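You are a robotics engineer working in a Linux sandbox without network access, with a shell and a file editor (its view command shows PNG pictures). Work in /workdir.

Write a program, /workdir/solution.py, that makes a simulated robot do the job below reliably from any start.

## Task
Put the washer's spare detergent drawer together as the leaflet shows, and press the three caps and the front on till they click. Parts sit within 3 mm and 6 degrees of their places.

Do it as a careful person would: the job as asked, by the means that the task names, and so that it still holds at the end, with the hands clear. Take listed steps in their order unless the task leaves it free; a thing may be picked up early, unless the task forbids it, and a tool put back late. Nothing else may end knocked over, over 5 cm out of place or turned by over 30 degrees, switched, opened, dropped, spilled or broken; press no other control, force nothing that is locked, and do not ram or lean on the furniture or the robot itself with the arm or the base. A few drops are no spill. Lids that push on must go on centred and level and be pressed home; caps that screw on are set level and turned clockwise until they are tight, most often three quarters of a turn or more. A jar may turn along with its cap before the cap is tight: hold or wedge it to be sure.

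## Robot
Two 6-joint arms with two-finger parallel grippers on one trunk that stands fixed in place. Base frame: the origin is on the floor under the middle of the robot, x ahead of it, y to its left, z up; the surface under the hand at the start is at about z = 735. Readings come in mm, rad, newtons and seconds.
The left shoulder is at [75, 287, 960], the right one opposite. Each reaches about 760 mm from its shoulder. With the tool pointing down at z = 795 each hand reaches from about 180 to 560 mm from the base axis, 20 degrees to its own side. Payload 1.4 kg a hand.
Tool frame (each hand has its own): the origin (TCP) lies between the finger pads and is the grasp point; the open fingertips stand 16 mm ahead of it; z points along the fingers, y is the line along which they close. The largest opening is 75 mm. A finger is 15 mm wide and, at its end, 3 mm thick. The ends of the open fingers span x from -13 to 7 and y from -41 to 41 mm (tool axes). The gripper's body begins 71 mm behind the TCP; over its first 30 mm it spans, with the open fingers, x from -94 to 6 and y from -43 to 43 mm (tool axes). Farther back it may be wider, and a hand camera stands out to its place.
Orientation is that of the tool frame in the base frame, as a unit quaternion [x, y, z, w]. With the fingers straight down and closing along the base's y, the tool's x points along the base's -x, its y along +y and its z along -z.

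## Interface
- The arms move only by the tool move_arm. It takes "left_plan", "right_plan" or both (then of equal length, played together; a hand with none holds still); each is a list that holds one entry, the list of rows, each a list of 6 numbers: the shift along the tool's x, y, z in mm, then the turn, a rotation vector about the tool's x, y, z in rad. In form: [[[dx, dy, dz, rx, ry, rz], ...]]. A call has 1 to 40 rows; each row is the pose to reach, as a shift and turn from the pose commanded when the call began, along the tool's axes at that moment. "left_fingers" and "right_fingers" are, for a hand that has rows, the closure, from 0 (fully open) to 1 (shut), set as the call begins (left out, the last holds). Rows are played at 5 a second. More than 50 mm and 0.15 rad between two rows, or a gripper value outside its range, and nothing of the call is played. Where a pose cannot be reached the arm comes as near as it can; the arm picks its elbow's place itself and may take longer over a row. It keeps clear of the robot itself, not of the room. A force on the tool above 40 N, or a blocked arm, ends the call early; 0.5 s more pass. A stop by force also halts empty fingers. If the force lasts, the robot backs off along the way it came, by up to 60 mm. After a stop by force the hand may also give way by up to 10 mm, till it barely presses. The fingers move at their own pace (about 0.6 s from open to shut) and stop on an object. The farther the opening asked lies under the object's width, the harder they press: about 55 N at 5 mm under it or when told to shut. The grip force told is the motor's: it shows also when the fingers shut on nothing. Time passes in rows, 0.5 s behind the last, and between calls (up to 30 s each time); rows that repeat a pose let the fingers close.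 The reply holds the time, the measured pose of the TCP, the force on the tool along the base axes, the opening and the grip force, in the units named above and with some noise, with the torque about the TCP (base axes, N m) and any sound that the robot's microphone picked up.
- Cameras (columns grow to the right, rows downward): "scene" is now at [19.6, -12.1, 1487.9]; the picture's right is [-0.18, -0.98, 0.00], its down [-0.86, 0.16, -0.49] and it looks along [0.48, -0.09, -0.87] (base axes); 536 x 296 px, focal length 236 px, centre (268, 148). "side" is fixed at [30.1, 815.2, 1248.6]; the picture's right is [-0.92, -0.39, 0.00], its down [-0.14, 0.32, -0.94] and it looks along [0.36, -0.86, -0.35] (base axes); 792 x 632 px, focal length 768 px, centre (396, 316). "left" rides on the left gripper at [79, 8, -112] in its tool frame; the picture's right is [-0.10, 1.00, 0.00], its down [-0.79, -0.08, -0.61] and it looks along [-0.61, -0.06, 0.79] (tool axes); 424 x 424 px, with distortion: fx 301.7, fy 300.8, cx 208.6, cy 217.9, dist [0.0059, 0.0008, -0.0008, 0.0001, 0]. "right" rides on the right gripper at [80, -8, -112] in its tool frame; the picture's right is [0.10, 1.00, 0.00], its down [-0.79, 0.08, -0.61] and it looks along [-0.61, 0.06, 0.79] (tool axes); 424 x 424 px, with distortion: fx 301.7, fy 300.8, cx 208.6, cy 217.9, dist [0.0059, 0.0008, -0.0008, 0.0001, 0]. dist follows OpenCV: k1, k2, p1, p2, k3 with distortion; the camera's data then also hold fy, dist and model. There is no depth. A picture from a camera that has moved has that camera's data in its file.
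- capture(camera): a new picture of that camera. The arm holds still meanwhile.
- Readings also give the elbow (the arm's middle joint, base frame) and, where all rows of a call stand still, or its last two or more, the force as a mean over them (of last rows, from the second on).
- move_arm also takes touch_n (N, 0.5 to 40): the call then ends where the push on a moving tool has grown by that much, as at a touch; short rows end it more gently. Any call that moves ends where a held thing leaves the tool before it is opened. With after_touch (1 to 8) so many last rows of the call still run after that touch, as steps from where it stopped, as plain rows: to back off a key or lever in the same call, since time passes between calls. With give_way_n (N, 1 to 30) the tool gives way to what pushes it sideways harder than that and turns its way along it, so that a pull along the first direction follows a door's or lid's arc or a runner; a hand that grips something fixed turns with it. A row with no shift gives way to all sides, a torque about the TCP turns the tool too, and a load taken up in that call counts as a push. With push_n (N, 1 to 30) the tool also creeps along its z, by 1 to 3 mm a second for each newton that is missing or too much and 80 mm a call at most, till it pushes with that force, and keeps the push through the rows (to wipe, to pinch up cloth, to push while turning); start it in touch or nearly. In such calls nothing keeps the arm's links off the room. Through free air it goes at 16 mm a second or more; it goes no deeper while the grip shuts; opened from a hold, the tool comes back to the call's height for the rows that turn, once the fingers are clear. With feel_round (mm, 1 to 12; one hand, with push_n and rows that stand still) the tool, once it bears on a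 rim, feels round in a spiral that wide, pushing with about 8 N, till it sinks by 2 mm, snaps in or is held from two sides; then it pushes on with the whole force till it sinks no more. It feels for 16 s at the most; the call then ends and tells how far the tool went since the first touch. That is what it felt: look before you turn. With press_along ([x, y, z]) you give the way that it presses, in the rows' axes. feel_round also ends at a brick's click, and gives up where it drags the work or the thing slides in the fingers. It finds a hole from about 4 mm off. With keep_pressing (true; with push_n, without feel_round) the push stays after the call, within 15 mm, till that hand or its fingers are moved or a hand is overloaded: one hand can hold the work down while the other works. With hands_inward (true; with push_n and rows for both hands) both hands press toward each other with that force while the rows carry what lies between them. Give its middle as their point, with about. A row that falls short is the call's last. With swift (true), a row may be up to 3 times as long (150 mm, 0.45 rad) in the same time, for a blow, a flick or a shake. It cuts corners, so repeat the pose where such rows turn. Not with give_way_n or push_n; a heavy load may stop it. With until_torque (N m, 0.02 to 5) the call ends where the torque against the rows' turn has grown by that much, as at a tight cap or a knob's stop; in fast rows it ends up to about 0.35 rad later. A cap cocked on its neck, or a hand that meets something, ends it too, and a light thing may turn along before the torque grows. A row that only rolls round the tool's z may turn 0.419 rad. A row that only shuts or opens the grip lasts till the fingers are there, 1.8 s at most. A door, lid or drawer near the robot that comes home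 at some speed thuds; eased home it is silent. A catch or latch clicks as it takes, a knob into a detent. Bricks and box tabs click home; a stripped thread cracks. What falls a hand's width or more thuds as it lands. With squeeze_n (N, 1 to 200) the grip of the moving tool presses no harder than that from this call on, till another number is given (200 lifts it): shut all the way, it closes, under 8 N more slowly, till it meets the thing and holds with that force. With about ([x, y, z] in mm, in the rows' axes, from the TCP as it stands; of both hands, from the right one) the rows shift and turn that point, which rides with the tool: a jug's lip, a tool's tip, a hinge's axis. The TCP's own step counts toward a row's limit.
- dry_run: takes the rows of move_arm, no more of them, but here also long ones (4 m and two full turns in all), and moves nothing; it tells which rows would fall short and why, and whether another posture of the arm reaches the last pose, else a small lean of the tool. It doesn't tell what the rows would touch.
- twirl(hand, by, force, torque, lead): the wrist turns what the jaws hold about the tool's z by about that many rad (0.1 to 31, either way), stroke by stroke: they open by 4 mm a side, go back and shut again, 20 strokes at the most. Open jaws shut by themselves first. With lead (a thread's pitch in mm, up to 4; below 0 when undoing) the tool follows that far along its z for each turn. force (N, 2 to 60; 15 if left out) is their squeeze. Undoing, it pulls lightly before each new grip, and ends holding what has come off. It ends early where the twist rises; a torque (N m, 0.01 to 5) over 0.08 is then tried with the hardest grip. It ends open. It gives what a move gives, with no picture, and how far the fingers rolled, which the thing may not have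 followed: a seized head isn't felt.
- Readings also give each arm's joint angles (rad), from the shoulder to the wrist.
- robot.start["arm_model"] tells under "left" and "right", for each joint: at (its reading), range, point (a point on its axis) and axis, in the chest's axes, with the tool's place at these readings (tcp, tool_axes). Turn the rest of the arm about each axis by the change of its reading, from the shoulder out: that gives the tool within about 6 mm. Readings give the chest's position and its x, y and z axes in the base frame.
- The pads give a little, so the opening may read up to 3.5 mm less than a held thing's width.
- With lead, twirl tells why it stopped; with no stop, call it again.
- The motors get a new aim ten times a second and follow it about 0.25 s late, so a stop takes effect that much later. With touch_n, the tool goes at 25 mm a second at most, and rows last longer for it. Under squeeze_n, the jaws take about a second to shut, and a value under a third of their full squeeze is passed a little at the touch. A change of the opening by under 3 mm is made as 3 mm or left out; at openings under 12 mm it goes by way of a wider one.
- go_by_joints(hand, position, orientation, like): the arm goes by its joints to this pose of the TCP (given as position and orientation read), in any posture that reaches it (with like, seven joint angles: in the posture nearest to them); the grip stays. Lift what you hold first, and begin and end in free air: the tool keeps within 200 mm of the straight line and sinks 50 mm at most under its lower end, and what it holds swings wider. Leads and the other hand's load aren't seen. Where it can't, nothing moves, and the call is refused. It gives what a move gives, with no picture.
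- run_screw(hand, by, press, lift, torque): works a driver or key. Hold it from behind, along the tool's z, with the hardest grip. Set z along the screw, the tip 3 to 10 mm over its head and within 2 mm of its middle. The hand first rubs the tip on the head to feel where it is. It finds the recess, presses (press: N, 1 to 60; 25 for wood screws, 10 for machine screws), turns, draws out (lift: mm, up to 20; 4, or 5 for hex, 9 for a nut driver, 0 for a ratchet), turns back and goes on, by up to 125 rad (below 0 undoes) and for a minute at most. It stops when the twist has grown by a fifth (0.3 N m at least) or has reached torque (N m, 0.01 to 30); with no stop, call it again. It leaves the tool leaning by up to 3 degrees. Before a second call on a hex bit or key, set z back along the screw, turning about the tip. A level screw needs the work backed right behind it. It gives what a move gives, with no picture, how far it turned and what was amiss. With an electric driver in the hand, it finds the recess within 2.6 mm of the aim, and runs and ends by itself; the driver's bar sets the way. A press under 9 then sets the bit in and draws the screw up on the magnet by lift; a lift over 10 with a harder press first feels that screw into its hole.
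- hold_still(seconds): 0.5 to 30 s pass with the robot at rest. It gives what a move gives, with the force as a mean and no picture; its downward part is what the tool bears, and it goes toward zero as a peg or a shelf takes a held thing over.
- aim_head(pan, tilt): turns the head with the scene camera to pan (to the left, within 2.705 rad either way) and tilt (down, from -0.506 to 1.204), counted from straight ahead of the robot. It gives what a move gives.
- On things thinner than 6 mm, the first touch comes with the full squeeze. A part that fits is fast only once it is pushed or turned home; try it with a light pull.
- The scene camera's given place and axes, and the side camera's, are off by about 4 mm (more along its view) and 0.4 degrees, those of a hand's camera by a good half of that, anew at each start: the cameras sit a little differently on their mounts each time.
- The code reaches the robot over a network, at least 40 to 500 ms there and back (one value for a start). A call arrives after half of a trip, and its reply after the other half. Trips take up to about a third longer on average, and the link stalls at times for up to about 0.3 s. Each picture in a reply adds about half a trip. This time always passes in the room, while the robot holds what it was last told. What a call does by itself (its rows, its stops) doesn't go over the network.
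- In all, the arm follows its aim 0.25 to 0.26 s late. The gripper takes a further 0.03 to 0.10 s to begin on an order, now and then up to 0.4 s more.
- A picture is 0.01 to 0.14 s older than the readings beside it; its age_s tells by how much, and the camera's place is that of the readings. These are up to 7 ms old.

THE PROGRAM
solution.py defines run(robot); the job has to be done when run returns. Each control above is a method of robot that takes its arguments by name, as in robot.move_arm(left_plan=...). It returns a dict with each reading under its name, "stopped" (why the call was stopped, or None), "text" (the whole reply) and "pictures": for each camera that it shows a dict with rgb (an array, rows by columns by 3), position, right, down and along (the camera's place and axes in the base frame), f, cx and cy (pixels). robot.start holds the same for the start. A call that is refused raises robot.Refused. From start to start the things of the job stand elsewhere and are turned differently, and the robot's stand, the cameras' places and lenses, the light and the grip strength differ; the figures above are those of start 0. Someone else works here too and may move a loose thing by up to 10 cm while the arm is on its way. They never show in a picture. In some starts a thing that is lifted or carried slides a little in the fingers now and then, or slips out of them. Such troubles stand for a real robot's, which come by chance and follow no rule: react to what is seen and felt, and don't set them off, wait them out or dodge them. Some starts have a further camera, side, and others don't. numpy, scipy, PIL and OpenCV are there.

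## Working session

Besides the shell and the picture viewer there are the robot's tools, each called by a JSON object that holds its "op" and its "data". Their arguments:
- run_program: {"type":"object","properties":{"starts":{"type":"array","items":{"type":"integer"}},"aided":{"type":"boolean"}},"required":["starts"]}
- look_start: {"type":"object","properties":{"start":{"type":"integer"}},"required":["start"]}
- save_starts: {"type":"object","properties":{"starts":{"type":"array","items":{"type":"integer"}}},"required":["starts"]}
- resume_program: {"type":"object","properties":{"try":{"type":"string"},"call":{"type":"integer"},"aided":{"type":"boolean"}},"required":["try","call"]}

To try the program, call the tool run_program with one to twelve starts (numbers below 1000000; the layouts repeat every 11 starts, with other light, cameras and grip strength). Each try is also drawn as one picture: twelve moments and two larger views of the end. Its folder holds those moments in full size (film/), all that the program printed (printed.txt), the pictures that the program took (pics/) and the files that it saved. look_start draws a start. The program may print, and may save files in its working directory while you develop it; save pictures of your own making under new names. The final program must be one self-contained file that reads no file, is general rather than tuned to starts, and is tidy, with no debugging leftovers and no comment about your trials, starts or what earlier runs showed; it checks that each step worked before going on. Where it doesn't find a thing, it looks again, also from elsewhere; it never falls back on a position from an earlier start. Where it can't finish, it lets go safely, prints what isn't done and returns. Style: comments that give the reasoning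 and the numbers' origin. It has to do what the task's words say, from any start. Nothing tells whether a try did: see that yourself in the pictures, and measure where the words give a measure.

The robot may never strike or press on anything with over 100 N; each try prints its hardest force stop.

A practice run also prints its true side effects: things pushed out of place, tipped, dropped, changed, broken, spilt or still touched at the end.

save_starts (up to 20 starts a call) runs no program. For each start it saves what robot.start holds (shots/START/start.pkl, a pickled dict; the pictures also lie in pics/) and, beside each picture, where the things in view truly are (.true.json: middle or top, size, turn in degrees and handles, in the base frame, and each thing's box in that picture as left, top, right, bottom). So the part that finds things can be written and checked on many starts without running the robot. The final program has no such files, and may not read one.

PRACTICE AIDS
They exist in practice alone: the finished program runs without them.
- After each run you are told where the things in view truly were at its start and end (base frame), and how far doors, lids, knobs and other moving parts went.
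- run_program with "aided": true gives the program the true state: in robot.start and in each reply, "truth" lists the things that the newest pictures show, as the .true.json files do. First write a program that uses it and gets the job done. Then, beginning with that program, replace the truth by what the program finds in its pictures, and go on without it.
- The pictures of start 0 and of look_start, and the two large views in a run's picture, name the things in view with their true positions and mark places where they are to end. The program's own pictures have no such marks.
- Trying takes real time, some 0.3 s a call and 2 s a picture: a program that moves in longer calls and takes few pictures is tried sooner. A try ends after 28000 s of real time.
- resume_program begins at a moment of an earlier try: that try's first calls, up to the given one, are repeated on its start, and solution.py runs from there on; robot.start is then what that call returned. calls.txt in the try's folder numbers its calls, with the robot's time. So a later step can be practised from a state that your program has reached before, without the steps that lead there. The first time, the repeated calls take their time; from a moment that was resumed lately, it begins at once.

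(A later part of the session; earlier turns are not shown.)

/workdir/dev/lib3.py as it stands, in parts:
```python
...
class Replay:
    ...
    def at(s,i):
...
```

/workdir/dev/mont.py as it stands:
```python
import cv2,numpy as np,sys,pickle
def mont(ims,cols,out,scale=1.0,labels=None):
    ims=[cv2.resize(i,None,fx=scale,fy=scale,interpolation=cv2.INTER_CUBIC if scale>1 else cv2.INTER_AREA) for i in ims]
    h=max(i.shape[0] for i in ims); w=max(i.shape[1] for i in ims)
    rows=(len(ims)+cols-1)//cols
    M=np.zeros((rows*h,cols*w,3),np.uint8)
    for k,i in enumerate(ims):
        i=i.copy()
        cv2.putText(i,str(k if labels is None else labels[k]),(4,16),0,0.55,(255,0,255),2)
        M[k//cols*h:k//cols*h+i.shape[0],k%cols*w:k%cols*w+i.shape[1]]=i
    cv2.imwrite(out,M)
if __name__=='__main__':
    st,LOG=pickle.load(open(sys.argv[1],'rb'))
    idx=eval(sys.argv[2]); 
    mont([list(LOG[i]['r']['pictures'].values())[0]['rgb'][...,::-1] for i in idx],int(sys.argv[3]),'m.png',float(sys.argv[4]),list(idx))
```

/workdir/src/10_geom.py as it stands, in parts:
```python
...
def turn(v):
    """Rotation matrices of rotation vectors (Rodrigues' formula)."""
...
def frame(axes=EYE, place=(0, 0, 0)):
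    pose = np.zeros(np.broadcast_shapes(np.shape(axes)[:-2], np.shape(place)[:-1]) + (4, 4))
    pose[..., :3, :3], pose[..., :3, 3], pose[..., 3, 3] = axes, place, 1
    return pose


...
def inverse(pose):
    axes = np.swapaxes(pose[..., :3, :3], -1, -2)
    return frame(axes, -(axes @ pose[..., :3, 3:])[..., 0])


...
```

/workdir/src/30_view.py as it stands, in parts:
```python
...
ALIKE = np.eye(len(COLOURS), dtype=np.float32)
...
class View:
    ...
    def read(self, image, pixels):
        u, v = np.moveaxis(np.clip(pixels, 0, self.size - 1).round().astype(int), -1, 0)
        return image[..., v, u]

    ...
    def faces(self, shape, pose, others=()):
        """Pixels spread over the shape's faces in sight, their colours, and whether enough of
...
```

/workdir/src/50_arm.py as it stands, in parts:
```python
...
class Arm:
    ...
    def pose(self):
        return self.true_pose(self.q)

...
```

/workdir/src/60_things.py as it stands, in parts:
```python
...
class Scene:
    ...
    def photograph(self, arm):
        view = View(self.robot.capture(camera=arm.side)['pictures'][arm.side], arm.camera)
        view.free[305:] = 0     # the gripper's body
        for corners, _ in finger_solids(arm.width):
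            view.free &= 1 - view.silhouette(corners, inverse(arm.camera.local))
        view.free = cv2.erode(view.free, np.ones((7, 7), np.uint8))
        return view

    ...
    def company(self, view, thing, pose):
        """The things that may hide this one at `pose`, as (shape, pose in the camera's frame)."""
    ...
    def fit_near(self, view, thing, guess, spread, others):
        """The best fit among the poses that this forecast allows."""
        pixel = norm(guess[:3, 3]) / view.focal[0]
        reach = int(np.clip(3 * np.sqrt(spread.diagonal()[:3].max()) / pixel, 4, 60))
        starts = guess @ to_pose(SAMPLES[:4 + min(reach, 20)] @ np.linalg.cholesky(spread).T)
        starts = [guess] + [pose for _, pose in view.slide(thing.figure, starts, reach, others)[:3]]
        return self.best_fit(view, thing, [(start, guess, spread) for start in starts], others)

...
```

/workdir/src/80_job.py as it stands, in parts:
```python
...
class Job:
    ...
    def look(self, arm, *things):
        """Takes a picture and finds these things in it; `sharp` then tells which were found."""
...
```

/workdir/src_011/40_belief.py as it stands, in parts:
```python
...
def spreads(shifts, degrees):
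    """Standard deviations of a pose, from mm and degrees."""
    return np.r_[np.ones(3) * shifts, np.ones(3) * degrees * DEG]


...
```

```bash
cd /workdir; cat src/80_job*; cat dev/header.py dev/build.py dev/ed.py dev/lib3.py
```

```text
# ----------------------------------------------------------------- the job

SQUEEZE = 35        # N; keeps a part straight when its edge meets a rim, and spares thin plastic
STRONGEST = 38      # N; push fits need up to 25, the joints' friction takes the rest
SLIGHT = spreads((0.2, 0.05, 0.4), (0.1, 1, 0.1))       # how a held part creeps between two looks


class Job:
    def __init__(self, robot):
        self.scene = Scene(robot)
        self.arms = self.scene.arms

    # Moving about

    def park(self, arm):
        if np.abs(arm.q - arm.parking).max() > 5 * DEG:
            arm.move(route(self.scene, arm, arm.parking, arm.width))

    def travel(self, arm, goal, width=None):
        """Only one arm at a time is over the table, so the two can't meet."""
        for other in self.arms:
            if other is not arm:
                self.park(other)
        arm.move(route(self.scene, arm, goal, max(width or 0, arm.width)), width)

    def approach(self, arm, tool, within=1.5):
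        """A straight move, repeated once for what friction left of it."""
        arm.line(tool)
        if norm(arm.pose[:3, 3] - tool[:3, 3]) > within:
            arm.line(tool)
        LOG('   approach', (to_step(inverse(tool) @ arm.pose) / spreads(1, 1)).round(1))  # DEV

    def lower(self, arm, tool):
        """Goes straight down to `tool`, or till something bears the hand. No step asks for more
        than 7 mm, which press with about 4 N."""
        while (height := arm.pose[2, 3] - tool[2, 3]) > 2:
            arm.line(shift(z=max(height - 7, 0)) @ tool, speed=4)
            LOG('   lower', round(height, 1), (arm.pose[:3, 3] - tool[:3, 3]).round(1))  # DEV
            if arm.pose[2, 3] - tool[2, 3] > height - 2:
                break

    # Looking

    def look(self, arm, *things):
        """Takes a picture and finds these things in it; `sharp` then tells which were found."""
        scene, view = self.scene, self.scene.photograph(arm)
        SNAP(scene, arm, things)  # DEV
        for thing in dict.fromkeys(things):
            if thing is arm.held:
                thing.loosen(SLIGHT)
            # The head camera can't tell how a small thing lies, so that is searched for anew.
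            sure = thing.known and (thing.sharp or thing.parent or thing is scene.shell)
            seen = sure and scene.follow(view, thing)
            if seen is not None and not seen and thing.parent is None:
                seen = self.search(view, thing)
            thing.sharp = bool(seen)
        SEEN(scene, view)  # DEV
        return things[-1].sharp

    def search(self, view, part):
        """Seeks a part up to 13 cm from where it was; one lost over its seat may have fallen in."""
        if not part.known and part.host and part.host.done and norm(part.offset()[:2]) < 30:
            lost = part.pose
            part.sit(part.entry / 2, part.entry / 2)
            part.known = self.scene.follow(view, part, 0.5)
            if part.known:
                return True
            part.put(None, lost, spreads(30, 30))
        return self.scene.hunt(view, part, part.ways, 0.35, 130)

    def inspect(self, *things, arms=None, distance=110, tries=3):
        """Looks at things from above, and again from other sides if the last one doesn't show."""
        tried = []
        for _ in range(tries):
            ways = [(cost + norm(q - arm.q) / 2 + 10 * sum(norm(q - old) < 1 for old in tried), arm, q)
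                    for cost, arm, q in vantages(self.scene, things[-1].centre, distance + things[-1].shape.half[2])
                    if arm in (arms or self.arms)]
            if not ways:
                break
            _, arm, q = min(ways, key=lambda way: way[0])
            tried.append(q)
            self.travel(arm, q, FULL_WIDTH)
            if self.look(arm, *things):
                return True
        return False

    def review(self):
        """Checks with the head camera that nothing has been moved, and finds what has."""
        scene = self.scene
        for arm in self.arms:
            self.park(arm)
        view = scene.overview()
        for part in scene.parts:
            if part.parent is None and not (part.known and scene.follow(view, part, 0.2) is not False):
                part.sharp = False
                part.known = scene.hunt(view, part, part.ways[:2], 0.25) or part.known
        scene.map_obstacles(view)
        SEEN(scene, view)  # DEV

    def find(self, part):
        """Makes sure where a part is: from near its last place, then over the whole table."""
        near = [self.scene.shell] * bool(norm(part.centre - self.scene.shell.centre) < 200)
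        if self.inspect(*near, part):
            return
        part.attach(None)
        part.known = False
        self.review()
        if not self.inspect(*near, part):
            raise Trouble(f'the {part.name} is not to be seen')

    def begin(self):
        scene = self.scene
        for arm in self.arms:
            arm.move([HIGH + (arm.q[0], 0, 0, 0, 0, 0)], FULL_WIDTH)
            scene.calibrate(arm)
            arm.move([arm.parking])
        view = scene.overview()
        scene.survey(view)
        SEEN(scene, view)  # DEV
        for arm in self.arms:
            self.inspect(scene.shell, arms=[arm], distance=150)

    # Picking and placing

    def pick(self, part, aim):
        """Takes a part with the grip that `aim()` plans for it, and lifts it."""
        if not part.sharp:
            hop = aim()
            if not (np.isfinite(hop.cost) and self.inspect(part, arms=[hop.arm], tries=1)):
                self.find(part)
        for attempt in range(6):
            hop = aim()
            if not np.isfinite(hop.cost):
                raise Blocked(part)
            arm, grip = hop.arm, hop.grip
            hover = part.pose @ hop.symmetry @ grip.tool @ shift(z=-HOVER)
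            LOG('  hop', part.name, arm.side, round(hop.cost, 1), grip.width, 'lean', round(np.arccos(-hover[2, 2]) / DEG), 'last', hop.last, hop.end[:3, 3].round())  # DEV
            if attempt and norm(to_step(inverse(hover) @ arm.pose) / spreads(20, 12)) < 1:
                arm.move([arm.solve(hover @ shift(z=HOVER - 26))], grip.opening, 15)
                before = part.centre
                if self.look(arm, part) and norm(part.centre - before) < 6:
                    break
            else:
                self.travel(arm, arm.solve(hover), grip.opening)
                self.look(arm, part)
            if not part.sharp:
                self.find(part)
        else:
            raise Trouble(f'the {part.name} doesn\'t keep still')
        part.attach(part.parent, hop.symmetry)
        self.approach(arm, part.pose @ grip.tool)
        arm.relax(0, squeeze_n=SQUEEZE)
        LOG('   gripped', arm.width, grip.width)  # DEV
        arm.held_width = grip.width
        if not arm.holding or arm.width > grip.width + 2:
            part.failures[hop.number] += 1
            part.sharp = False
            self.withdraw(arm, grip.opening)
            raise Trouble(f'the {part.name} isn\'t rightly between the fingers')
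        # The fingers centre the part and square it up; it keeps its place between them.
        part.attach(arm)
        offset = to_step(part.local @ grip.tool) * (1, 0, 1, 0, 1, 0)
        part.put(arm, to_pose(offset) @ inverse(grip.tool), spreads((1.2, 0.3, 1.2), (0.5, 2, 0.5)))
        arm.held = part
        arm.line(shift(z=HOVER) @ arm.pose)
        if not self.look(arm, part):
            part.failures[hop.number] += 1
            raise Trouble(f'the {part.name} doesn\'t lie in the fingers as it should')
        return hop

    def withdraw(self, arm, width):
        arm.relax(min(width, FULL_WIDTH))
        arm.line(arm.pose @ shift(z=-HOVER))

    def release(self, arm, width):
        part, arm.held = arm.held, None
        part.attach(None)
        self.withdraw(arm, width)

    def set_down(self, arm, pose):
        part = arm.held
        self.travel(arm, arm.solve(shift(z=HOVER) @ pose @ inverse(part.local)))
        self.look(arm, part)
        arm.line(shift(z=8) @ pose @ inverse(part.local))
        self.look(arm, part)
        self.lower(arm, shift(z=-18) @ pose @ inverse(part.local))
        LOG('   set down', (to_step(inverse(pose) @ part.pose) / spreads(1, 1)).round(1))  # DEV
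        self.release(arm, arm.width + 20)
        part.put(None, self.scene.settled(part, part.pose), spreads((3, 3, 0.4), (0.3, 0.3, 3)))
        self.look(arm, part)

    def convey(self, part, aim):
        """Hop by hop till the last one, which is returned with the part in the hand."""
        for _ in range(6):
            hop = self.pick(part, aim)
            if hop.last:
                return hop
            self.set_down(hop.arm, hop.end)
        raise Trouble(f'the {part.name} won\'t come nearer')

    def set_aside(self, part):
        scene = self.scene
        rests = [max(part.rests[:part.steady], key=lambda rest: rest[2] @ part.pose[2, :3])]
        hop = self.convey(part, lambda: plan(scene, part, spare_places(scene, part, rests)))
        self.set_down(hop.arm, hop.end)

    def make_way(self, part):
        """Moves the nearest loose part that keeps the fingers from this one."""
        scene = self.scene
        loose = [p for p in scene.parts if p.parent is None and p.known and not p.done and p is not part]
        for other in sorted(loose, key=lambda p: norm(p.centre - part.centre)):
            if np.isfinite(grip_costs(scene, part, part.pose[None], (part, other))[0]).any():
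                return self.set_aside(other)

    def bring_shell(self):
        scene = self.scene
        sites, prices, crowds = shell_sites(scene)
        scene.site = sites[0]
        for part in crowds[0]:
            self.set_aside(part)
        free = [set(crowd) <= set(crowds[0]) for crowd in crowds]
        hop = self.convey(scene.shell, lambda: plan(scene, scene.shell, sites[free], prices[free] - prices[0]))
        self.set_down(hop.arm, hop.end)
        scene.site = scene.shell.pose
        scene.shell.done = scene.shell.sharp

    # Fitting

    def seat_plan(self, part):
        return plan(self.scene, part, (part.host.pose @ part.seat)[None], host=part.host)

    def seat_tool(self, part, hook, aside, z, tip):
        """The tool's pose that holds a part z above its entry, with these shares of the hook's
        offset and tip."""
        tipped = frame(turn(tip * hook.tip), hook.corner + aside * hook.clear + (part.entry + z) * Z)
        return part.host.pose @ part.seat @ tipped @ frame(place=-hook.corner) @ inverse(part.local)

    def watch(self, arm):
        """Looks at the held part and at its seat, if need be again from 8 cm higher."""
        part = arm.held
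        for _ in range(2):
            if self.look(arm, self.scene.shell, part.host, part) and part.host.sharp:
                return
            arm.line(shift(z=80) @ arm.pose)
        raise Trouble(f'the {part.name} or its seat is not to be seen')

    def thread(self, arm, hook):
        """Tries to get the held part past the rim of its seat; tells whether it went in."""
        part = arm.held
        tool = partial(self.seat_tool, part, hook)
        self.travel(arm, arm.solve(tool(1, hook.lead + 25, 1)))
        self.watch(arm)
        for _ in range(3):
            corner = carry(part.local, hook.corner[None])[0]
            arm.settle(tool(1, hook.lead + 6, 1), corner, 1)
            self.watch(arm)
            miss = carry(arm.pose, corner[None])[0] - carry(tool(1, hook.lead + 6, 1), corner[None])[0]
            LOG('   miss', miss.round(2), hook.corner.round())  # DEV
            if norm(miss[:2]) < 1.5:
                break
        arm.descend(miss[2] + 9 + hook.lead / 2)
        LOG('   dipped', (to_step(inverse(tool(0, 0, 1) @ part.local @ frame(place=hook.corner)) @ part.pose @ frame(place=hook.corner)) / spreads(1, 1)).round(1))  # DEV
        # Leaning on the rim with 5 mm of command gives about 1 N, too little to move the shell.
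        snug = -5 / norm(hook.clear)
        arm.line(tool(snug, hook.lead / 2 - 5, 1), tool(snug, -7, 0.3), tool(snug / 2, -8, 0), speed=3)
        LOG('   hooked', (part.offset() - part.entry * np.eye(6)[2]).round(1))  # DEV
        for wiggle in False, True:
            if wiggle:
                share = np.linspace(0, 1, 19)[1:]
                spiral = (rz(share * 6 * np.pi) @ X) * (2 + 6 * share[:, None])
                arm.line(*frame(place=spiral) @ tool(0, part.offset()[2] - part.entry - 4, 0), speed=3)
                LOG('   wiggled', (part.offset() - part.entry * np.eye(6)[2]).round(1))  # DEV
            self.lower(arm, tool(0, -14, 0))
            LOG('   went', (part.offset() - part.entry * np.eye(6)[2]).round(1))  # DEV
            # A divider may still sit on the ribs, 3.4 mm under the rim.
            if part.offset()[2] < part.entry - 6.5:
                return True
        part.loosen(2 * SLIGHT)
        arm.line(shift(z=hook.lead + 20) @ arm.pose)
        return False

    def fit_in(self, hop):
        """Puts the held part into its seat, as far as it goes by itself."""
        arm, part = hop.arm, hop.arm.held
        seat = part.host.pose @ part.seat
        part.attach(arm, min(part.symmetries, key=lambda turned: norm(hop.end @ turned - seat)))
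        arm.snapped = False

        def cost(hook):
            """A corner on the camera's side is seen best."""
            return reach_costs(arm, self.seat_tool(part, hook, 0, 0, 1)) - unit(hook.corner) @ part.local[0, :3]

        ranked = sorted(part.hooks, key=cost)
        if not any(self.thread(arm, hook) for hook in (ranked[:3] * 6)[:6]):
            raise Trouble(f'the {part.name} won\'t go in')
        # The fingers on an insert end 2 mm lower than the shell's rim will be.
        self.lower(arm, self.seat_tool(part, ranked[0], 0, (4 if part in self.scene.inserts else -5) - part.entry, 0))
        LOG('   lowered', part.offset().round(2))  # DEV
        height = part.offset()[2]
        self.release(arm, arm.width + 12)
        self.check_seat(arm, part, height)

    def check_seat(self, arm, part, height):
        """Looks how a part sits that was let go or pressed at this height; that may shift the shell."""
        part.snaps &= not arm.snapped
        part.sit(max(height, 0), 2)
        self.scene.shell.loosen(spreads((3, 3, 0), (0, 0, 1)))
        if not self.look(arm, self.scene.shell, part.host, part):
            self.find(part)
        LOG('   rests', part.offset().round(2), part.snaps)  # DEV

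    def press_home(self, part):
        """Presses on a part's crown with the shut fingertips."""
        def crown():
            return carry(part.pose, part.crown[None])[0]

        ways = vantages(self.scene, crown(), FINGER[0, 0] + 25, 0, (0,))
        if not ways:
            raise Trouble(f'the {part.name} can\'t be reached from above')
        # The tips are 12 mm wide along the tool's x; that goes across a divider's thin edge.
        _, arm, q = min(ways, key=lambda way: way[0] + norm(way[2] - way[1].q) + 10 * (
            part in self.scene.dividers) * abs(way[1].forward(way[2])[:3, 0] @ part.pose[:3, 1]))
        self.travel(arm, q, 0)
        for _ in range(2):
            if not self.look(arm, self.scene.shell, part.host, part):
                raise Trouble(f'the {part.name} is not to be seen')
            touch = frame(arm.true_pose(q)[:3, :3], crown() + Z * FINGER[0, 0])
            arm.settle(shift(z=4) @ touch, Z * FINGER[0, 0], 1.2)
        arm.descend(arm.pose[2, 3] - touch[2, 3] + 3)
        way = part.offset()[2]
        arm.snapped = False
        try:
            arm.press(touch, np.inf if part.snaps else way - 1.5, STRONGEST)
        except Trouble as trouble:      # a hard landing halts the arm; the look tells what came of it
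            print(trouble)
        height = 0 if arm.snapped else way + min(arm.pose[2, 3] - touch[2, 3], 0)
        arm.line(shift(z=HOVER) @ arm.pose)
        self.check_seat(arm, part, height)

    def home(self, part):
        """The task allows 3 mm and 6 degrees; a seated part is seen well within 2 mm of height."""
        offset = part.offset()
        return part.entered and not part.snaps and offset[2] < 2.5 and norm(offset[3:5]) < 6

    def install(self, part):
        LOG('PART', part.name)  # DEV
        if not part.entered:
            self.fit_in(self.convey(part, lambda: self.seat_plan(part)))
        for _ in range(2):
            if part.entered and not self.home(part):
                self.press_home(part)
        if not self.home(part):
            raise Trouble(f'the {part.name} isn\'t home')
        part.done = True
        part.sit(0, 0.3)
        self.scene.take_stock()

    # Putting things right

    def recover(self):
        """Frees the hands: a part that is still held is set down on a free place."""
        for arm in self.arms:
            part = arm.held
            if part and arm.holding:
                try:
                    arm.line(shift(z=HOVER) @ arm.pose)
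                    self.set_down(arm, resting_place(self.scene, arm))
                except Trouble as trouble:
                    print(trouble)
            if arm.held:
                self.release(arm, arm.width + 12)
                part.known = part.sharp = False
                self.find(part)

    def work(self):
        scene = self.scene
        self.begin()
        for step in [scene.shell], scene.dividers, scene.inserts, scene.caps, [scene.front]:
            setbacks = dict.fromkeys(step, 0)
            while left := [part for part in step if not part.done and setbacks[part] < 5]:
                part = left[0]
                try:
                    self.recover()
                    self.review()
                    if part is scene.shell:
                        self.bring_shell()
                    else:
                        part = min(left, key=lambda p: (setbacks[p], not p.entered, self.seat_plan(p).cost))
                        self.install(part)
                except Blocked as blocked:
                    LOG('BLOCKED', blocked)  # DEV
                    try:
                        self.make_way(blocked.part)
                    except Trouble as trouble:
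                        print(trouble)
                except Trouble as trouble:
                    print(trouble)
                    LOG('TROUBLE', trouble)  # DEV
                setbacks[part] += 1
            if not all(part.done for part in step):
                break
        try:
            self.recover()
        except Trouble as trouble:
            print(trouble)
        for arm in self.arms:
            self.park(arm)
        missing = [part.name for part in scene.parts if not part.done]
        print('Not done: ' + ', '.join(missing) if missing else 'The drawer is put together.')


def run(robot):
    Job(robot).work()

# ---- development hooks (not in the final program)
import pickle, time, os, traceback
np.set_printoptions(suppress=True, linewidth=220, precision=2)
class DEV: n = 0; clock = 0.; calls = 0; truth = None; file = None; save = True; scene = None; t0 = time.time()
def LOG(*a):
    if DEV.file is None: DEV.file = open('log.txt' if DEV.save else '/dev/stdout', 'a')
    print('%3d %4.0f' % (DEV.calls, DEV.clock), *a, file=DEV.file, flush=True)
def REPLY(arm):
    r = arm.reply
    odd = [l for l in r['text'].split('\n') if l and not l.startswith(('clock', 'left_', 'right_', 'chest', 'head ', 'truth', 'stops so', 'left joints', 'right joints')) and 'stops so' not in l]
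    if odd: LOG('      TEXT', ' | '.join(odd)[:200])
def FOLLOWED(sc, view, thing, score, guess, pose):
    if pose is None: LOG('      follow', thing.name, 'none'); return
    m = thing.shape.middle[None]
    LOG('      follow', thing.name, '%.2f' % score, 'jump %.1f %.1f' % (norm(carry(guess, m) - carry(pose, m)), norm(to_step(inverse(guess) @ pose)[3:]) / DEG))
def paint(sc, view, k=2):
    im = cv2.resize(view.image.clip(0, 255).astype(np.uint8)[..., ::-1], None, fx=k, fy=k, interpolation=cv2.INTER_CUBIC)
    for t in sc.things:
        if not t.known: continue
        P, l, px, n, _ = view.edges(t.shape, inverse(view.camera.pose) @ t.pose, sc.company(view, t, t.pose))
        for p in px: cv2.circle(im, tuple(np.round(((p + 0.5) * k - 0.5) * 16).astype(int)), 9, (0, 0, 255) if t.colour != WOOD else (255, 0, 255), -1, cv2.LINE_AA, 4)
    return im
def SEEN(sc, view):
    DEV.scene, DEV.view = sc, view
    if DEV.save: cv2.imwrite('v%03d.jpg' % DEV.calls, paint(sc, view)[:620], [1, 80])
def SNAP(sc, arm, things):
    if not DEV.save: return
    M = sc.belief.members; nodes = M + [sc.head.parent]
    ix = lambda n: None if n is None else [m is n for m in M].index(True)
    st = []
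    for m in M:
        d = {k: v for k, v in vars(m).items() if k in ('local', 'known', 'sharp', 'done', 'snaps', 'error', 'heading', 'trim', 'held_width', 'failures')}
        if isinstance(m, Arm): d['reply'] = {k: v for k, v in m.reply.items() if k not in ('pictures', 'truth', 'text')}; d['held'] = ix(m.held)
        else: d['parent'] = ix(m.parent)
        st.append(d)
    with open('snap.pkl', 'ab') as f: pickle.dump((DEV.calls, arm.side, [ix(t) for t in things], st, sc.belief.covariance, sc.top.astype(np.float16), sc.room.astype(np.float16), sc.site), f)
class Recorder:
    def __init__(s, robot):
        s.robot, s.Refused, s.start = robot, robot.Refused, robot.start
        s.f = open('rec.pkl', 'wb'); s.dump('start', {}, robot.start)
    def dump(s, name, args, r):
        r = dict(r)
        if r.get('pictures'): r['pictures'] = {k: {**p, 'rgb': cv2.imencode('.png', p['rgb'])[1]} for k, p in r['pictures'].items() if k != 'side'}
        pickle.dump((name, args, r), s.f); s.f.flush()
    def __getattr__(s, name):
        def call(**args):
            try: r = getattr(s.robot, name)(**args)
            except s.Refused as e:
                s.dump(name, args, dict(refused=str(e))); LOG('REFUSED', name, e); raise
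            DEV.calls += 1; DEV.clock = r.get('clock', DEV.clock); s.dump(name, args, r)
            return r
        return call
import glob,sys,re
final='final' in sys.argv
parts=[open(f).read() for f in sorted(glob.glob('/workdir/src/*.py'))]
if final:
    s=''.join(l for l in ''.join(parts).splitlines(True) if not l.rstrip().endswith('# DEV'))
else:
    s=parts[0]+open('/workdir/dev/header.py').read()+''.join(parts[1:])
    s+='''

real_run = run
def run(robot):
    try: real_run(Recorder(robot))
    except Exception: traceback.print_exc(); print(traceback.format_exc())
    LOG('END cpu %.0f real %.0f' % (time.process_time(), time.time() - DEV.t0))
'''
    for a in sys.argv[1:]: s+=open(a).read()
compile(s,'solution.py','exec'); open('/workdir/solution.py','w').write(s); print(len(s.splitlines()),'lines')
def sub(f,a,b,n=1):
    f='/workdir/src/'+f if '/' not in f else f
    import glob; f=glob.glob(f+'*')[0]
    s=open(f).read(); assert s.count(a)>=1,(f,a); assert n==0 or s.count(a)==1,('twice',f,a); open(f,'w').write(s.replace(a,b))
def cut(f,a,b,new):
    import glob; f=glob.glob('/workdir/src/'+f+'*')[0]; s=open(f).read(); i=s.index(a); j=s.index(b,i); open(f,'w').write(s[:i]+new+s[j:])
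# replay of looks from snap.pkl
import glob,sys,pickle,time,copy
sys.path.insert(0,'/workdir/dev')
SNAP=LOG=REPLY=FOLLOWED=SEEN=lambda *a,**k:None
for f in sorted(glob.glob('/workdir/src/*.py')): exec(compile(open(f).read(),f,'exec'),globals())
from rec import records,rundir
from mont import mont
np.set_printoptions(suppress=True,linewidth=200,precision=2)
class Replay:
    class Refused(Exception): pass
    def __init__(s,tag):
        s.tag=tag; s.R=records(tag); s.start=s.decode(0); s.snaps={}
        f=open(rundir(tag)+'/snap.pkl','rb')
        while True:
            try: x=pickle.load(f)
            except EOFError: break
            s.snaps[x[0]]=x
        s.job=Job(s); s.scene=s.job.scene
        s.R=[r for r in s.R if 'refused' not in r[2]]
    def decode(s,i):
        r=dict(s.R[i][2]); r['pictures']={k:{**p,'rgb':cv2.imdecode(p['rgb'],1)} for k,p in r.get('pictures',{}).items()}; return r
    def capture(s,camera): return s.decode(s.i)
    def aim_head(s,**k): pass
    def at(s,i):
        calls,side,things,st,cov,top,room,site=s.snaps[i]; sc=s.scene; M=sc.belief.members
        for m,d in zip(M,st):
            for k,v in copy.deepcopy(d).items():
                if k in('parent','held'): v=None if v is None else M[v]
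                if k=='failures' and len(v)!=len(m.grips): continue
                setattr(m,k,v)
        sc.belief.covariance=cov.copy(); sc.top=top.astype(np.float32); sc.room=room.astype(np.float32); sc.site=site if np.ndim(site)==2 else sc.shell.pose; s.i=i
        k=[p.done for p in sc.parts]
        if k!=getattr(s,'k',None): sc.take_stock(); s.k=k
        s.truth=s.R[i][2].get('truth',[])
        return sc.arms[side=='right'],[M[t] for t in things]
def truth_of(t,tr):
    w={'first':'divider','second':'divider'}.get(t.name.split()[0]); c=[x for x in tr if (w in x['name'] if w else all(k in x['name'] for k in t.name.split()))]
    return min(c,key=lambda x:norm(x['centre']-t.centre)) if c else None
def paint(sc,view,k=2):
    im=cv2.resize(view.image.clip(0,255).astype(np.uint8)[...,::-1],None,fx=k,fy=k,interpolation=cv2.INTER_CUBIC)
    for t in sc.things:
        if not t.known: continue
        P,l,px,n,_=view.edges(t.shape,inverse(view.camera.pose)@t.pose,sc.company(view,t,t.pose))
        for p in px: cv2.circle(im,tuple(np.round(((p+0.5)*k-0.5)*16).astype(int)),9,(0,0,255) if t.colour!=WOOD else (255,0,255),-1,cv2.LINE_AA,4)
    return im
```

View /workdir/start0/pics/000_scene.png

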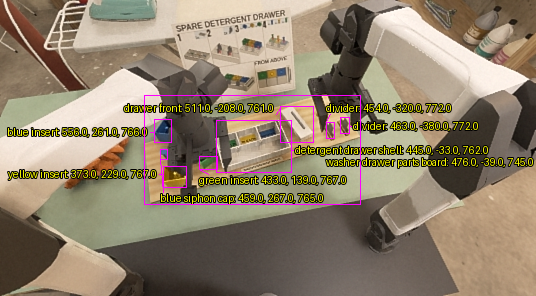

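```bash
cd /workdir; ls runs | tail -30; ls dev; cat dev/lib2.py; cat dev/t18.py; cat dev/m_leaf.py; cat dev/rec.py; cat runs/013_start7/printed.txt | tail -40
```

```text
008_start2
008_start3
008_start5
008_start6
008_start7
008_start8
008_start9
009_start4
009_start6
010_start4
010_start8
011_start0
011_start1
011_start10
011_start2
011_start3
011_start4
011_start5
011_start6
011_start7
011_start8
011_start9
012_start0
012_start3
012_start4
012_start7
013_start0
013_start3
013_start4
013_start7
build.py
cal4.pkl
camposes.pkl
camposes.py
cases.pkl
colG.pkl
colfit.py
colstat.pkl
colstat.py
crop.py
data.py
dry2.pkl
e1.py
ed.py
events.py
f2.pkl
fit0.py
fit_0.pkl
fit_1.pkl
fit_10.pkl
fit_12.pkl
fit_15.pkl
fit_2.pkl
fit_3.pkl
fit_5.pkl
fit_6.pkl
fit_7.pkl
fit_8.pkl
fit_9.pkl
front.pkl
header.py
ins.pkl
kin0.py
kin1.py
lag.py
lib.py
lib2.py
lib3.py
m_cap.py
m_div.py
m_finger.py
m_front.py
m_front2.py
m_front3.py
m_front4.py
m_ins.py
m_leaf.py
m_shell.py
m_shell2.py
mkcases.py
mont.py
mv.py
o0.txt
o1.txt
parts0.py
rec.py
shellC.pkl
shellfit.pkl
t.py
t10.py
t11.py
t12.py
t13.py
t14.py
t15.py
t16.py
t17.py
t18.py
t2.py
t3.py
t4.py
t5.py
t6.py
t7.py
t8.py
t9.py
t_col.py
t_hand.py
t_head.py
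t_map.py
t_plan.py
x1.py
x2.py
x3.py
x4.py
x5.py
zoomfit.py
import glob,sys,pickle,time
SNAP=LOG=REPLY=FOLLOWED=SEEN=lambda *a,**k:None
for f in sorted(glob.glob('/workdir/src/*.py')): exec(compile(open(f).read(),f,'exec'),globals())
from data import *
np.set_printoptions(suppress=True,linewidth=200,precision=2)
class Fake:
    def __init__(s,start):
        st,s.tr,s.LOG,cams=data(start); s.start=dict(st); s.start['pictures']={}
        for k,c in cams.items():
            T=frame(Rotation.from_quat(st[k+'_orientation']).as_matrix(),st[k+'_position'])@c
            s.start['pictures'][k]=dict(right=T[:3,0],down=T[:3,1],along=T[:3,2],position=T[:3,3])
        s.i=0
    def aim_head(s,**k): pass
    def capture(s,camera): return dict(pictures={camera:s.LOG[s.i]['pic']})
def truth_of(t,tr):
    w={'first':'divider','second':'divider'}.get(t.name.split()[0]); c=[x for x in tr if (w in x['name'] if w else all(k in x['name'] for k in t.name.split()))]
    return min(c,key=lambda x:norm(x['centre']-t.centre)) if c else None
def paint(sc,view,k=2):
    im=cv2.resize(view.image.clip(0,255).astype(np.uint8)[...,::-1],None,fx=k,fy=k,interpolation=cv2.INTER_CUBIC)
    for t in sc.things:
        if not t.known: continue
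        P,l,px,n,_=view.edges(t.shape,inverse(view.camera.pose)@t.pose,sc.company(view,t,t.pose))
        for p in px: cv2.circle(im,tuple(np.round(((p+0.5)*k-0.5)*16).astype(int)),9,(0,0,255) if t.colour!=WOOD else (255,0,255),-1,cv2.LINE_AA,4)
    return im
from lib3 import *
for tag in sys.argv[1:]:
  R=Replay(tag); sc=R.scene
  for i in sorted(R.snaps):
    arm,things=R.at(i); t=things[-1]
    if t is sc.shell or t.parent is not None and t.parent is not arm: continue
    if t is arm.held and t is not sc.front: continue
    R.job.look(arm,*things)
    if not t.sharp: continue
    view=sc.photograph(arm); g=inverse(view.camera.pose)@t.pose; others=sc.company(view,t,t.pose); c=t.shape.middle*Z
    tw=[frame()]+[frame(turn(np.pi*a),c)@frame(place=-c) for a in (EYE if t is sc.front else EYE[:1])]
    s=[sc.fit_near(view,t,g@w,np.diag(spreads(2,2)**2),others)[0] for w in tw]
    print(tag,i,t.name,'held' if t is arm.held else '',np.round(s,2),'!!!' if max(s[1:])>s[0]-0.05 else '')
from lib2 import *
from mont import mont
cases=[]
for s in STARTS[:11]:
    r=Fake(s); sc=Scene(r); v=sc.overview(); sc.map_table(v); sc.hunt(v,sc.board,sc.board.ways[:1]); cases.append((s,sc,v))
def slab(W,H,lean,z0=0): return Shape([(carry(frame(ry(lean*DEG),(0,0,z0)),box(0,3,-W/2,W/2,0,H)),WHITE)],8)
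def fit(sh,sc,v):
    g=frame(place=(sc.board.pose[0,3]+200,sc.board.pose[1,3],735)); into=inverse(v.camera.pose)
    st=v.slide(sh,into@g@frame(rz(np.arange(-12,13,4)*DEG))[None].reshape(-1,4,4),20)[:3]
    return max((v.fit(sh,p,into@g,np.diag(spreads((40,40,.5),(.1,.1,10))**2),(),(6,4,3,2,2)) for _,p in st),key=lambda f:f[1])
res=[]
for W in 400,410,420,430:
  for H in 280,297,315,330:
    for lean in 15,20,25,30:
        sh=slab(W,H,lean); res.append((np.mean([fit(sh,sc,v)[1] for s,sc,v in cases[::3]]),W,H,lean))
res.sort(reverse=True); print(np.array(res[:8]))
_,W,H,lean=res[0]; sh=slab(W,H,lean); ims=[]
for s,sc,v in cases:
    p,sco,_=fit(sh,sc,v); P=v.camera.pose@p; yaw=lambda T:np.degrees(np.arctan2(T[1,0],T[0,0]))
    print(s,round(sco,2),P[:3,3],round(yaw(P),1),'board',sc.board.pose[:2,3],round(yaw(sc.board.pose),1),P[:2,3]-sc.board.pose[:2,3])
    im=cv2.resize(v.image.clip(0,255).astype(np.uint8)[...,::-1],None,fx=4,fy=4,interpolation=cv2.INTER_CUBIC)
    for q in v.edges(sh,p)[2]: cv2.circle(im,tuple(((q+.5)*4).astype(int)),2,(0,0,255),-1)
    c=(v.project(carry(p,sh.middle[None]))[0]*4).astype(int); ims.append(cv2.getRectSubPix(im,(520,440),tuple(map(float,c))))
mont(ims[:6],3,'/workdir/m.png',1,list(range(6)))
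import pickle,glob,sys,cv2,numpy as np
np.set_printoptions(suppress=True,linewidth=220,precision=2)
def rundir(tag): return glob.glob('/workdir/runs/%03d_start%s'%tuple(map(int,tag.split(':'))))[0]
def records(tag,pics=False):
    f=open(rundir(tag)+'/rec.pkl','rb'); out=[]
    while True:
        try: n,a,r=pickle.load(f)
        except EOFError: return out
        if pics:
            for p in r.get('pictures',{}).values(): p['rgb']=cv2.imdecode(p['rgb'],1)
        out.append((n,a,r))
def short(t): return ''.join(w[0] for w in t['name'].split())
if __name__=='__main__':
    R=records(sys.argv[1]); lo,hi=map(int,sys.argv[2].split('-')); pat=sys.argv[3] if len(sys.argv)>3 else None
    for i in range(lo,min(hi+1,len(R))):
        n,a,r=R[i]; s='left' if 'left_plan' in a or a.get('camera')=='left' or a.get('hand')=='left' else 'right'
        o='%d %s %s '%(i,n[:4],s[0])
        if s+'_position' in r: o+='t%.1f rows %d %s F%s w%.1f g%.0f %s'%(r['clock'],len(a.get(s+'_plan',[[]])[0]),r[s+'_position'],r[s+'_wrist_force'],r[s+'_width'],r[s+'_gripper_force'],r['stopped'] or '')
        if pat and n=='capture': o+=' '.join('%s %s y%s t%s'%(short(t),[int(v) for v in t['centre']],t.get('yaw'),t.get('tilt')) for t in r.get('truth',[]) if any(p in t['name'] for p in pat.split(',')))
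        print(o[:220])
the front doesn't keep still
The drawer is put together.
```

```bash
cd /workdir; grep -H -i "slipped\|doesn't lie" runs/01[0-3]_*/printed.txt | sed 's/printed.txt//' | sort | uniq -c; cat > dev/t19.py <<'E'
from lib3 import *
def contrast(view,shape,pose,others):
    px,w,_=view.faces(shape,pose,others)
    b=np.log(view.read(view.image[...,1],px)+20)
    if (w==GREY).sum()<3: return np.nan, np.nan
    ch=(view.read(view.colours,px).T*ALIKE[w]).sum(1)
    return np.median(b[w==WHITE])-np.median(b[w==GREY]), ch[w==GREY].mean()
for tag in sys.argv[1:]:
  R=Replay(tag); sc=R.scene
  for i in sorted(R.snaps):
    arm,things=R.at(i); t=things[-1]
    if t is not sc.front: continue
    R.job.look(arm,*things)
    if not t.sharp: continue
    view=sc.photograph(arm); g=inverse(view.camera.pose)@t.pose; others=sc.company(view,t,t.pose); c=t.shape.middle*Z
    tw=[frame()]+[frame(turn(np.pi*a),c)@frame(place=-c) for a in EYE]
    f=[sc.fit_near(view,t,g@w,np.diag(spreads(2,2)**2),others) for w in tw]
    k=np.array([contrast(view,t.shape,p,others) for _,p,_ in f])
    print(tag,i,'held' if t is arm.held else '    ',t.pose[2,:3].round().astype(int),np.round([s[0] for s in f],2),k[:,0],k[:,1])
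E
cd dev; export OMP_NUM_THREADS=1; (python3 t19.py 13:0 13:3 > o0.txt &  python3 t19.py 13:4 13:7 > o1.txt; wait); cat o0.txt o1.txt
```

```text
      1 runs/011_start2/:the second divider doesn't lie in the fingers as it should
      1 runs/011_start9/:the second divider doesn't lie in the fingers as it should
      1 runs/012_start4/:the yellow cap doesn't lie in the fingers as it should
13:0 453      [1 0 0] [0.73 0.71 0.56 0.53] [-0.01  0.3    nan   nan] [0.48 0.56  nan  nan]
13:0 455      [1 0 0] [0.48 0.53 0.33 0.41] [-0.44 -0.1    nan   nan] [0.49 0.69  nan  nan]
13:0 457      [1 0 0] [0.43 0.49 0.37 0.34] [-0.37 -0.11   nan   nan] [0.5  0.69  nan  nan]
13:0 462 held [1 0 0] [0.39 0.45 0.37 0.34] [-0.24  0.82   nan   nan] [0.49 0.92  nan  nan]
13:0 464 held [ 0 -1  0] [0.61 0.72 0.66 0.68] [0.51 0.97  nan  nan] [0.08 0.91  nan  nan]
13:0 466 held [ 0 -1  0] [0.62 0.7  0.65 0.7 ] [0.52 0.9   nan  nan] [0.04 0.9   nan  nan]
13:0 471      [ 0 -1  0] [0.51 0.54 0.52 0.56] [0.36 1.03  nan  nan] [0.05 0.71  nan  nan]
13:0 473      [ 0 -1  0] [0.47 0.69 0.38 0.43] [ 0.05  0.41 -0.03  0.04] [0.4  0.49 0.02 0.33]
13:0 475      [ 0 -1  0] [0.46 0.69 0.39 0.43] [ 0.03  0.39 -0.04  0.  ] [0.38 0.46 0.01 0.34]
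13:0 480 held [ 0 -1  0] [0.41 0.64 0.38 0.4 ] [ 0.     nan  0.32 -0.01] [0.41  nan 0.58 0.36]
13:0 489      [ 0 -1  0] [0.41 0.6  0.33 0.36] [ 0.03  0.47 -0.06  0.03] [0.34 0.65 0.01 0.29]
13:0 491      [ 0 -1  0] [0.59 0.71 0.64 0.6 ] [0.32 0.64 0.11 0.3 ] [0.42 0.82 0.25 0.19]
13:0 493      [ 0 -1  0] [0.6  0.7  0.65 0.65] [0.34 0.64 0.14 0.29] [0.34 0.71 0.2  0.15]
13:0 498 held [ 0 -1  0] [0.7  0.74 0.71 0.72] [0.24 0.59  nan 0.22] [0.21 0.82  nan 0.26]
13:0 509      [ 0  0 -1] [0.64 0.51 0.43 0.44] [  nan -0.22 -0.13  0.07] [ nan 0.49 0.49 0.48]
13:3 474      [0 0 1] [0.71 0.62 0.34 0.46] [0.45  nan 0.72 0.46] [0.82  nan 0.91 0.81]
13:3 476      [0 0 1] [0.73 0.5  0.49 0.54] [0.41 0.46  nan 0.38] [0.75 0.74  nan 0.69]
13:3 478      [0 0 1] [0.7  0.48 0.5  0.52] [0.42 0.42  nan 0.41] [0.82 0.75  nan 0.76]
13:3 483 held [0 0 1] [0.55 0.33 0.22 0.33] [ 0.53 -0.17  0.14  0.55] [0.87 0.4  0.39 0.8 ]
13:3 485 held [0 0 1] [0.57 0.37 0.34 0.45] [0.72 0.55 0.07 0.71] [0.86 0.39 0.69 0.84]
13:3 488 held [0 0 1] [0.59 0.38 0.35 0.47] [0.73 0.64 0.1  0.71] [0.86 0.46 0.71 0.85]
13:3 491 held [0 0 1] [0.59 0.4  0.35 0.47] [0.74 0.61 0.07 0.72] [0.87 0.47 0.63 0.85]
13:3 500 held [0 0 1] [0.54 0.37 0.34 0.34] [ 0.82   nan -0.4   0.74] [0.87  nan 0.54 0.83]
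13:3 503 held [0 0 1] [0.55 0.39 0.31 0.36] [ 0.75   nan -0.43  0.7 ] [0.86  nan 0.53 0.83]
13:3 506 held [0 0 1] [0.55 0.4  0.31 0.42] [ 0.75   nan -0.42  0.67] [0.87  nan 0.54 0.83]
13:3 513      [0 0 1] [0.63 0.53 0.43 0.54] [0.58  nan 0.14 0.54] [0.86  nan 0.68 0.83]
13:3 515      [0 0 1] [0.58 0.41 0.43 0.44] [0.54  nan 0.52 0.53] [0.9   nan 0.77 0.74]
13:3 518      [0 0 1] [0.66 0.52 0.52 0.43] [ 0.56   nan -0.05  0.54] [0.9   nan 0.6  0.82]
13:3 530      [0 0 1] [0.61 0.49 0.34 0.44] [0.55  nan 0.46 0.53] [0.87  nan 0.86 0.73]
13:3 536      [0 0 1] [0.61 0.48 0.48 0.5 ] [0.4  1.1  0.23 0.38] [0.66 0.61 0.62 0.61]
13:3 538      [0 0 1] [0.6  0.41 0.45 0.5 ] [0.44 1.07 0.19 0.37] [0.68 0.52 0.61 0.65]
13:3 543 held [0 0 1] [0.61 0.49 0.46 0.34] [ 0.51  1.11 -0.28  0.38] [0.72 0.7  0.52 0.66]
13:3 545 held [0 0 1] [0.61 0.49 0.46 0.3 ] [ 0.46  1.06 -0.27  0.37] [0.71 0.79 0.5  0.64]
13:3 547 held [0 0 1] [0.6  0.48 0.43 0.29] [ 0.5   1.02 -0.27  0.37] [0.73 0.81 0.5  0.64]
13:3 562      [0 0 1] [0.62 0.47 0.43 0.57] [0.49  nan 0.29 0.42] [0.78  nan 0.69 0.74]
13:3 565      [0 0 1] [0.57 0.46 0.47 0.54] [0.53  nan 0.26 0.35] [0.91  nan 0.84 0.78]
13:3 586      [0 0 1] [0.63 0.48 0.38 0.55] [0.49  nan 0.31 0.47] [0.81  nan 0.79 0.76]
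13:3 588      [0 0 1] [0.61 0.48 0.43 0.54] [0.49  nan 0.27 0.42] [0.8   nan 0.77 0.74]
13:3 590      [0 0 1] [0.6  0.47 0.47 0.53] [0.53  nan 0.26 0.4 ] [0.87  nan 0.71 0.73]
13:3 611      [0 0 1] [0.63 0.47 0.38 0.56] [0.48  nan 0.3  0.46] [0.8   nan 0.78 0.75]
13:3 616      [0 0 1] [0.61 0.47 0.5  0.55] [0.47  nan 0.27 0.42] [0.82  nan 0.77 0.74]
13:3 618      [0 0 1] [0.58 0.46 0.47 0.51] [0.53  nan 0.24 0.34] [0.9   nan 0.85 0.74]
13:3 639      [0 0 1] [0.64 0.49 0.37 0.56] [0.48  nan 0.34 0.46] [0.79  nan 0.7  0.73]
13:3 641      [0 0 1] [0.61 0.49 0.51 0.55] [0.47  nan 0.28 0.41] [0.73  nan 0.58 0.68]
13:3 644      [0 0 1] [0.56 0.45 0.47 0.51] [0.51  nan 0.25 0.33] [0.88  nan 0.87 0.76]
13:3 665      [0 0 1] [0.64 0.49 0.4  0.57] [0.48  nan 0.38 0.46] [0.81  nan 0.73 0.77]
13:3 670      [0 0 1] [0.64 0.5  0.52 0.56] [0.47  nan 0.28 0.45] [0.74  nan 0.62 0.68]
13:3 672      [0 0 1] [0.61 0.48 0.47 0.51] [0.53  nan 0.27 0.36] [0.87  nan 0.7  0.71]
13:3 693      [0 0 1] [0.64 0.48 0.37 0.56] [0.48  nan 0.32 0.45] [0.81  nan 0.72 0.76]
13:3 695      [0 0 1] [0.61 0.48 0.52 0.55] [0.47  nan 0.26 0.42] [0.79  nan 0.68 0.72]
13:3 697      [0 0 1] [0.56 0.46 0.46 0.5 ] [0.51  nan 0.26 0.33] [0.86  nan 0.83 0.73]
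13:3 718      [0 0 1] [0.64 0.48 0.38 0.56] [0.48  nan 0.34 0.46] [0.81  nan 0.7  0.76]
13:7 516      [0 0 1] [0.66 0.47 0.46 0.47] [ 0.42  0.54 -0.03  0.37] [0.84 0.85 0.5  0.64]
13:7 518      [0 0 1] [0.62 0.39 0.5  0.47] [0.39 0.45  nan 0.31] [0.93 0.87  nan 0.74]
13:7 520      [0 0 1] [0.72 0.67 0.65 0.75] [  nan  0.05 -0.     nan] [ nan 0.59 0.38  nan]
13:7 523      [0 0 1] [0.45 0.44 0.49 0.52] [0.64  nan 0.06 0.64] [0.22  nan 0.01 0.93]
13:7 525      [ 0  0 -1] [0.52 0.41 0.29 0.37] [ nan 0.28 0.19 0.15] [ nan 0.51 0.36 0.11]
13:7 528      [0 0 1] [0.7  0.47 0.45 0.53] [0.33  nan 0.59 0.34] [0.86  nan 0.83 0.77]
13:7 531      [0 0 1] [0.34 0.38 0.41 0.43] [-0.07  0.21  0.01  0.7 ] [0.43 0.07 0.52 0.81]
13:7 536      [0 0 1] [0.65 0.5  0.32 0.48] [0.38  nan 0.68 0.33] [0.84  nan 0.7  0.7 ]
13:7 538      [0 0 1] [0.67 0.49 0.49 0.55] [0.37 0.34 0.25 0.31] [0.9  0.84 0.58 0.7 ]
13:7 540      [0 0 1] [0.62 0.44 0.43 0.5 ] [0.4  0.33 0.04 0.31] [0.88 0.83 0.47 0.68]
13:7 545 held [0 0 1] [0.53 0.38 0.31 0.37] [0.31 0.58  nan 0.29] [0.92 0.64  nan 0.88]
13:7 547 held [0 0 1] [0.56 0.4  0.36 0.43] [0.41 0.46  nan 0.37] [0.86 0.64  nan 0.83]
13:7 550 held [0 0 1] [0.6  0.42 0.38 0.47] [0.4  0.46  nan 0.36] [0.88 0.64  nan 0.83]
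13:7 557      [0 0 1] [0.68 0.46 0.48 0.55] [0.42 0.34 0.16 0.38] [0.9  0.8  0.75 0.86]
13:7 559      [0 0 1] [0.59 0.62 0.38 0.54] [0.38  nan 0.64 0.38] [0.76  nan 0.87 0.74]
13:7 561      [0 0 1] [0.6  0.59 0.42 0.53] [0.44  nan 0.6  0.41] [0.87  nan 0.93 0.84]
13:7 571      [0 0 1] [0.64 0.59 0.36 0.57] [0.39 0.63 0.84 0.38] [0.8  0.97 0.84 0.8 ]
```

```bash
cd /workdir/dev; cat mv.py; python3 mv.py 13:0 453,455,457,462,473,491 3 0.75; python3 rec.py 13:0 453-458 front | grep capt; sed -n '/PART front/,$p' ../runs/013_start7/log.txt | head -70
```

```text
import sys,glob,cv2,os
sys.path.insert(0,'/workdir/dev')
from mont import mont
d=sys.argv[1] if '/' in sys.argv[1] else glob.glob('/workdir/runs/%03d_start%s'%tuple(map(int,sys.argv[1].split(':'))))[0]
have={int(os.path.basename(f)[1:-4]):f for f in glob.glob(d+'/v*.jpg')}
idx=[]
for a in sys.argv[2].split(','):
    if '-' in a: lo,hi=map(int,a.split('-')); idx+=[i for i in sorted(have) if lo<=i<=hi]
    else: idx.append(min(have,key=lambda i:abs(i-int(a))))
cols=int(sys.argv[3]) if len(sys.argv)>3 else 3; sc=float(sys.argv[4]) if len(sys.argv)>4 else 0.6
mont([cv2.imread(have[i]) for i in idx],cols,'/workdir/m.png',sc,idx)
453 capt r df [511, -208, 761] y-72.0 t90
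455 capt r df [511, -208, 761] y-72.0 t90
457 capt r df [511, -208, 761] y-72.0 t90
514 1074 PART front
516 1082       hunt front 0.63 True (False,)
516 1082       follow front 0.66 jump 2.6 5.1
516 1082   hop front right 8.6 26.6 lean 14 last True [ 341. -118.  737.]
518 1085       follow front 0.50 jump 1.9 2.6
518 1085       ASTRAY
518 1085       follow front 0.62 jump 7.5 4.1
518 1085   hop front right 8.4 26.6 lean 15 last True [ 341. -118.  737.]
520 1088       follow front -0.00 jump 1.9 0.3
520 1088       hunt front 0.69 True (True,)
520 1088   hop front left 40.3 26.6 lean 48 last False [336. 426. 807.]
523 1110       follow front 0.44 jump 23.3 7.4
523 1110   hop front left 40.5 26.6 lean 55 last False [336. 426. 807.]
525 1113       follow front 0.24 jump 4.6 0.6
525 1113       ASTRAY
525 1113       follow front 0.36 jump 3.9 8.9
525 1113   hop front right 31.1 26.6 lean 33 last False [ 357. -302.  735.]
528 1127       follow front 0.20 jump 28.5 6.2
528 1127       ASTRAY
528 1127       follow front 0.38 jump 27.8 12.1
528 1127   hop front left 40.9 26.6 lean 52 last False [336. 426. 807.]
531 1141       follow front 0.41 jump 5.0 0.9
531 1141 TROUBLE the front doesn't keep still
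534 1149       follow shell 0.65 jump 0.2 0.0
534 1149       follow front 0.08 jump 14.8 0.5
534 1149       hunt front 0.65 True (False,)
534 1149       follow front 0.65 jump 0.2 1.6
534 1149 PART front
536 1157       hunt front 0.39 True (False,)
536 1157       follow front 0.66 jump 21.6 0.9
536 1157   hop front right 9.5 26.6 lean 15 last True [ 341. -118.  737.]
538 1175       follow front 0.67 jump 3.5 0.4
538 1175   hop front right 8.7 26.6 lean 15 last True [ 341. -118.  737.]
540 1178       follow front 0.61 jump 0.7 0.0
542 1182    approach [ 0.3 -1.1  0.1  0.1  0.1  0.2]
543 1184    gripped 26.4 26.6
545 1187       follow front 0.52 jump 0.9 0.4
547 1191       follow shell 0.69 jump 7.4 1.1
547 1191       follow front 0.55 jump 0.4 0.3
548 1195    settle [1.23 0.93 1.15] [ 0.01  0.09  0.15  0.02 -0.01 -0.09] [ 0.12 -0.01 -0.17  0.05  0.08 -0.2 ]
549 1198    settle [-0.39  0.59 -0.39] [-0.1  -0.03 -0.08  0.13 -0.01 -0.2 ] [ 0.06 -0.03 -0.21  0.13  0.07 -0.33]
550 1198       follow shell 0.68 jump 1.7 0.1
550 1198       follow front 0.60 jump 0.2 0.1
550 1198    miss [ 0.37 -0.79 -0.31] [-5. -0. -0.]
551 1201    dipped [ 2.8  1.5  8.1  0.1  0.  -0.3]
552 1204    hooked [ 1.2  1.3 -7.6  0.5 -0.5 -0.6]
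553 1206    lower 6.1 [ 0.6 -1.1  1.8]
553 1206    went [  1.7   0.8 -11.8   0.5  -0.4  -0.2]
554 1209    lower 6.3 [ 1.2 -0.6  6. ]
554 1209    lowered [ 0.89  1.62  1.32  0.55 -0.03 -0.18]
557 1213       follow shell 0.65 jump 1.6 0.4
557 1213       follow front 0.66 jump 1.0 0.5
557 1213    rests [ 0.37  0.35  0.71  0.38  0.24 -0.3 ] True
559 1217       follow shell 0.64 jump 1.8 0.3
559 1217       follow front 0.59 jump 0.5 0.2
560 1220    settle [-0.52 -1.05  0.44] [ 0.05 -0.15  0.29 -0.55  0.04  0.32] [ 0.09 -0.11 -0.04 -0.2   0.1  -0.14]
561 1220       follow shell 0.45 jump 3.9 0.3
561 1220       ASTRAY
561 1220       follow shell 0.61 jump 4.0 0.4
561 1220       follow front 0.59 jump 0.4 0.1
562 1225    settle [ 0.79 -0.79  0.05] [ 0.22  0.14 -0.19  0.22 -0.02 -0.16] [ 0.22 -0.03 -0.15 -0.07  0.08 -0.23]
564 1228    press 4.0 [-0.5 -1.2 -1.9  0.   0.   0.3] [-0.1, 0.6, 6.5] False
565 1229    press 6.5 [-0.7 -1.5 -1.9  0.1 -0.   0.3] [0.6, 0.3, 7.3] False
566 1230    press 9.0 [-0.4 -1.6 -1.7  0.2  0.   0.4] [-0.2, -0.3, 8.7] False
567 1231    press 11.5 [-0.5 -1.5 -1.   0.2  0.   0.4] [-1.0, -0.8, 11.5] False
568 1232       TEXT heard: snap
568 1232    press 14.0 [-0.1 -2.1  0.5  0.3 -0.   0.4] [-0.5, -0.3, 13.0] True
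571 1236       follow shell 0.64 jump 3.1 0.2
571 1236       follow front 0.64 jump 1.5 0.3
571 1236    rests [-0.1  -0.13  1.31 -0.04  0.17 -0.26] False
```

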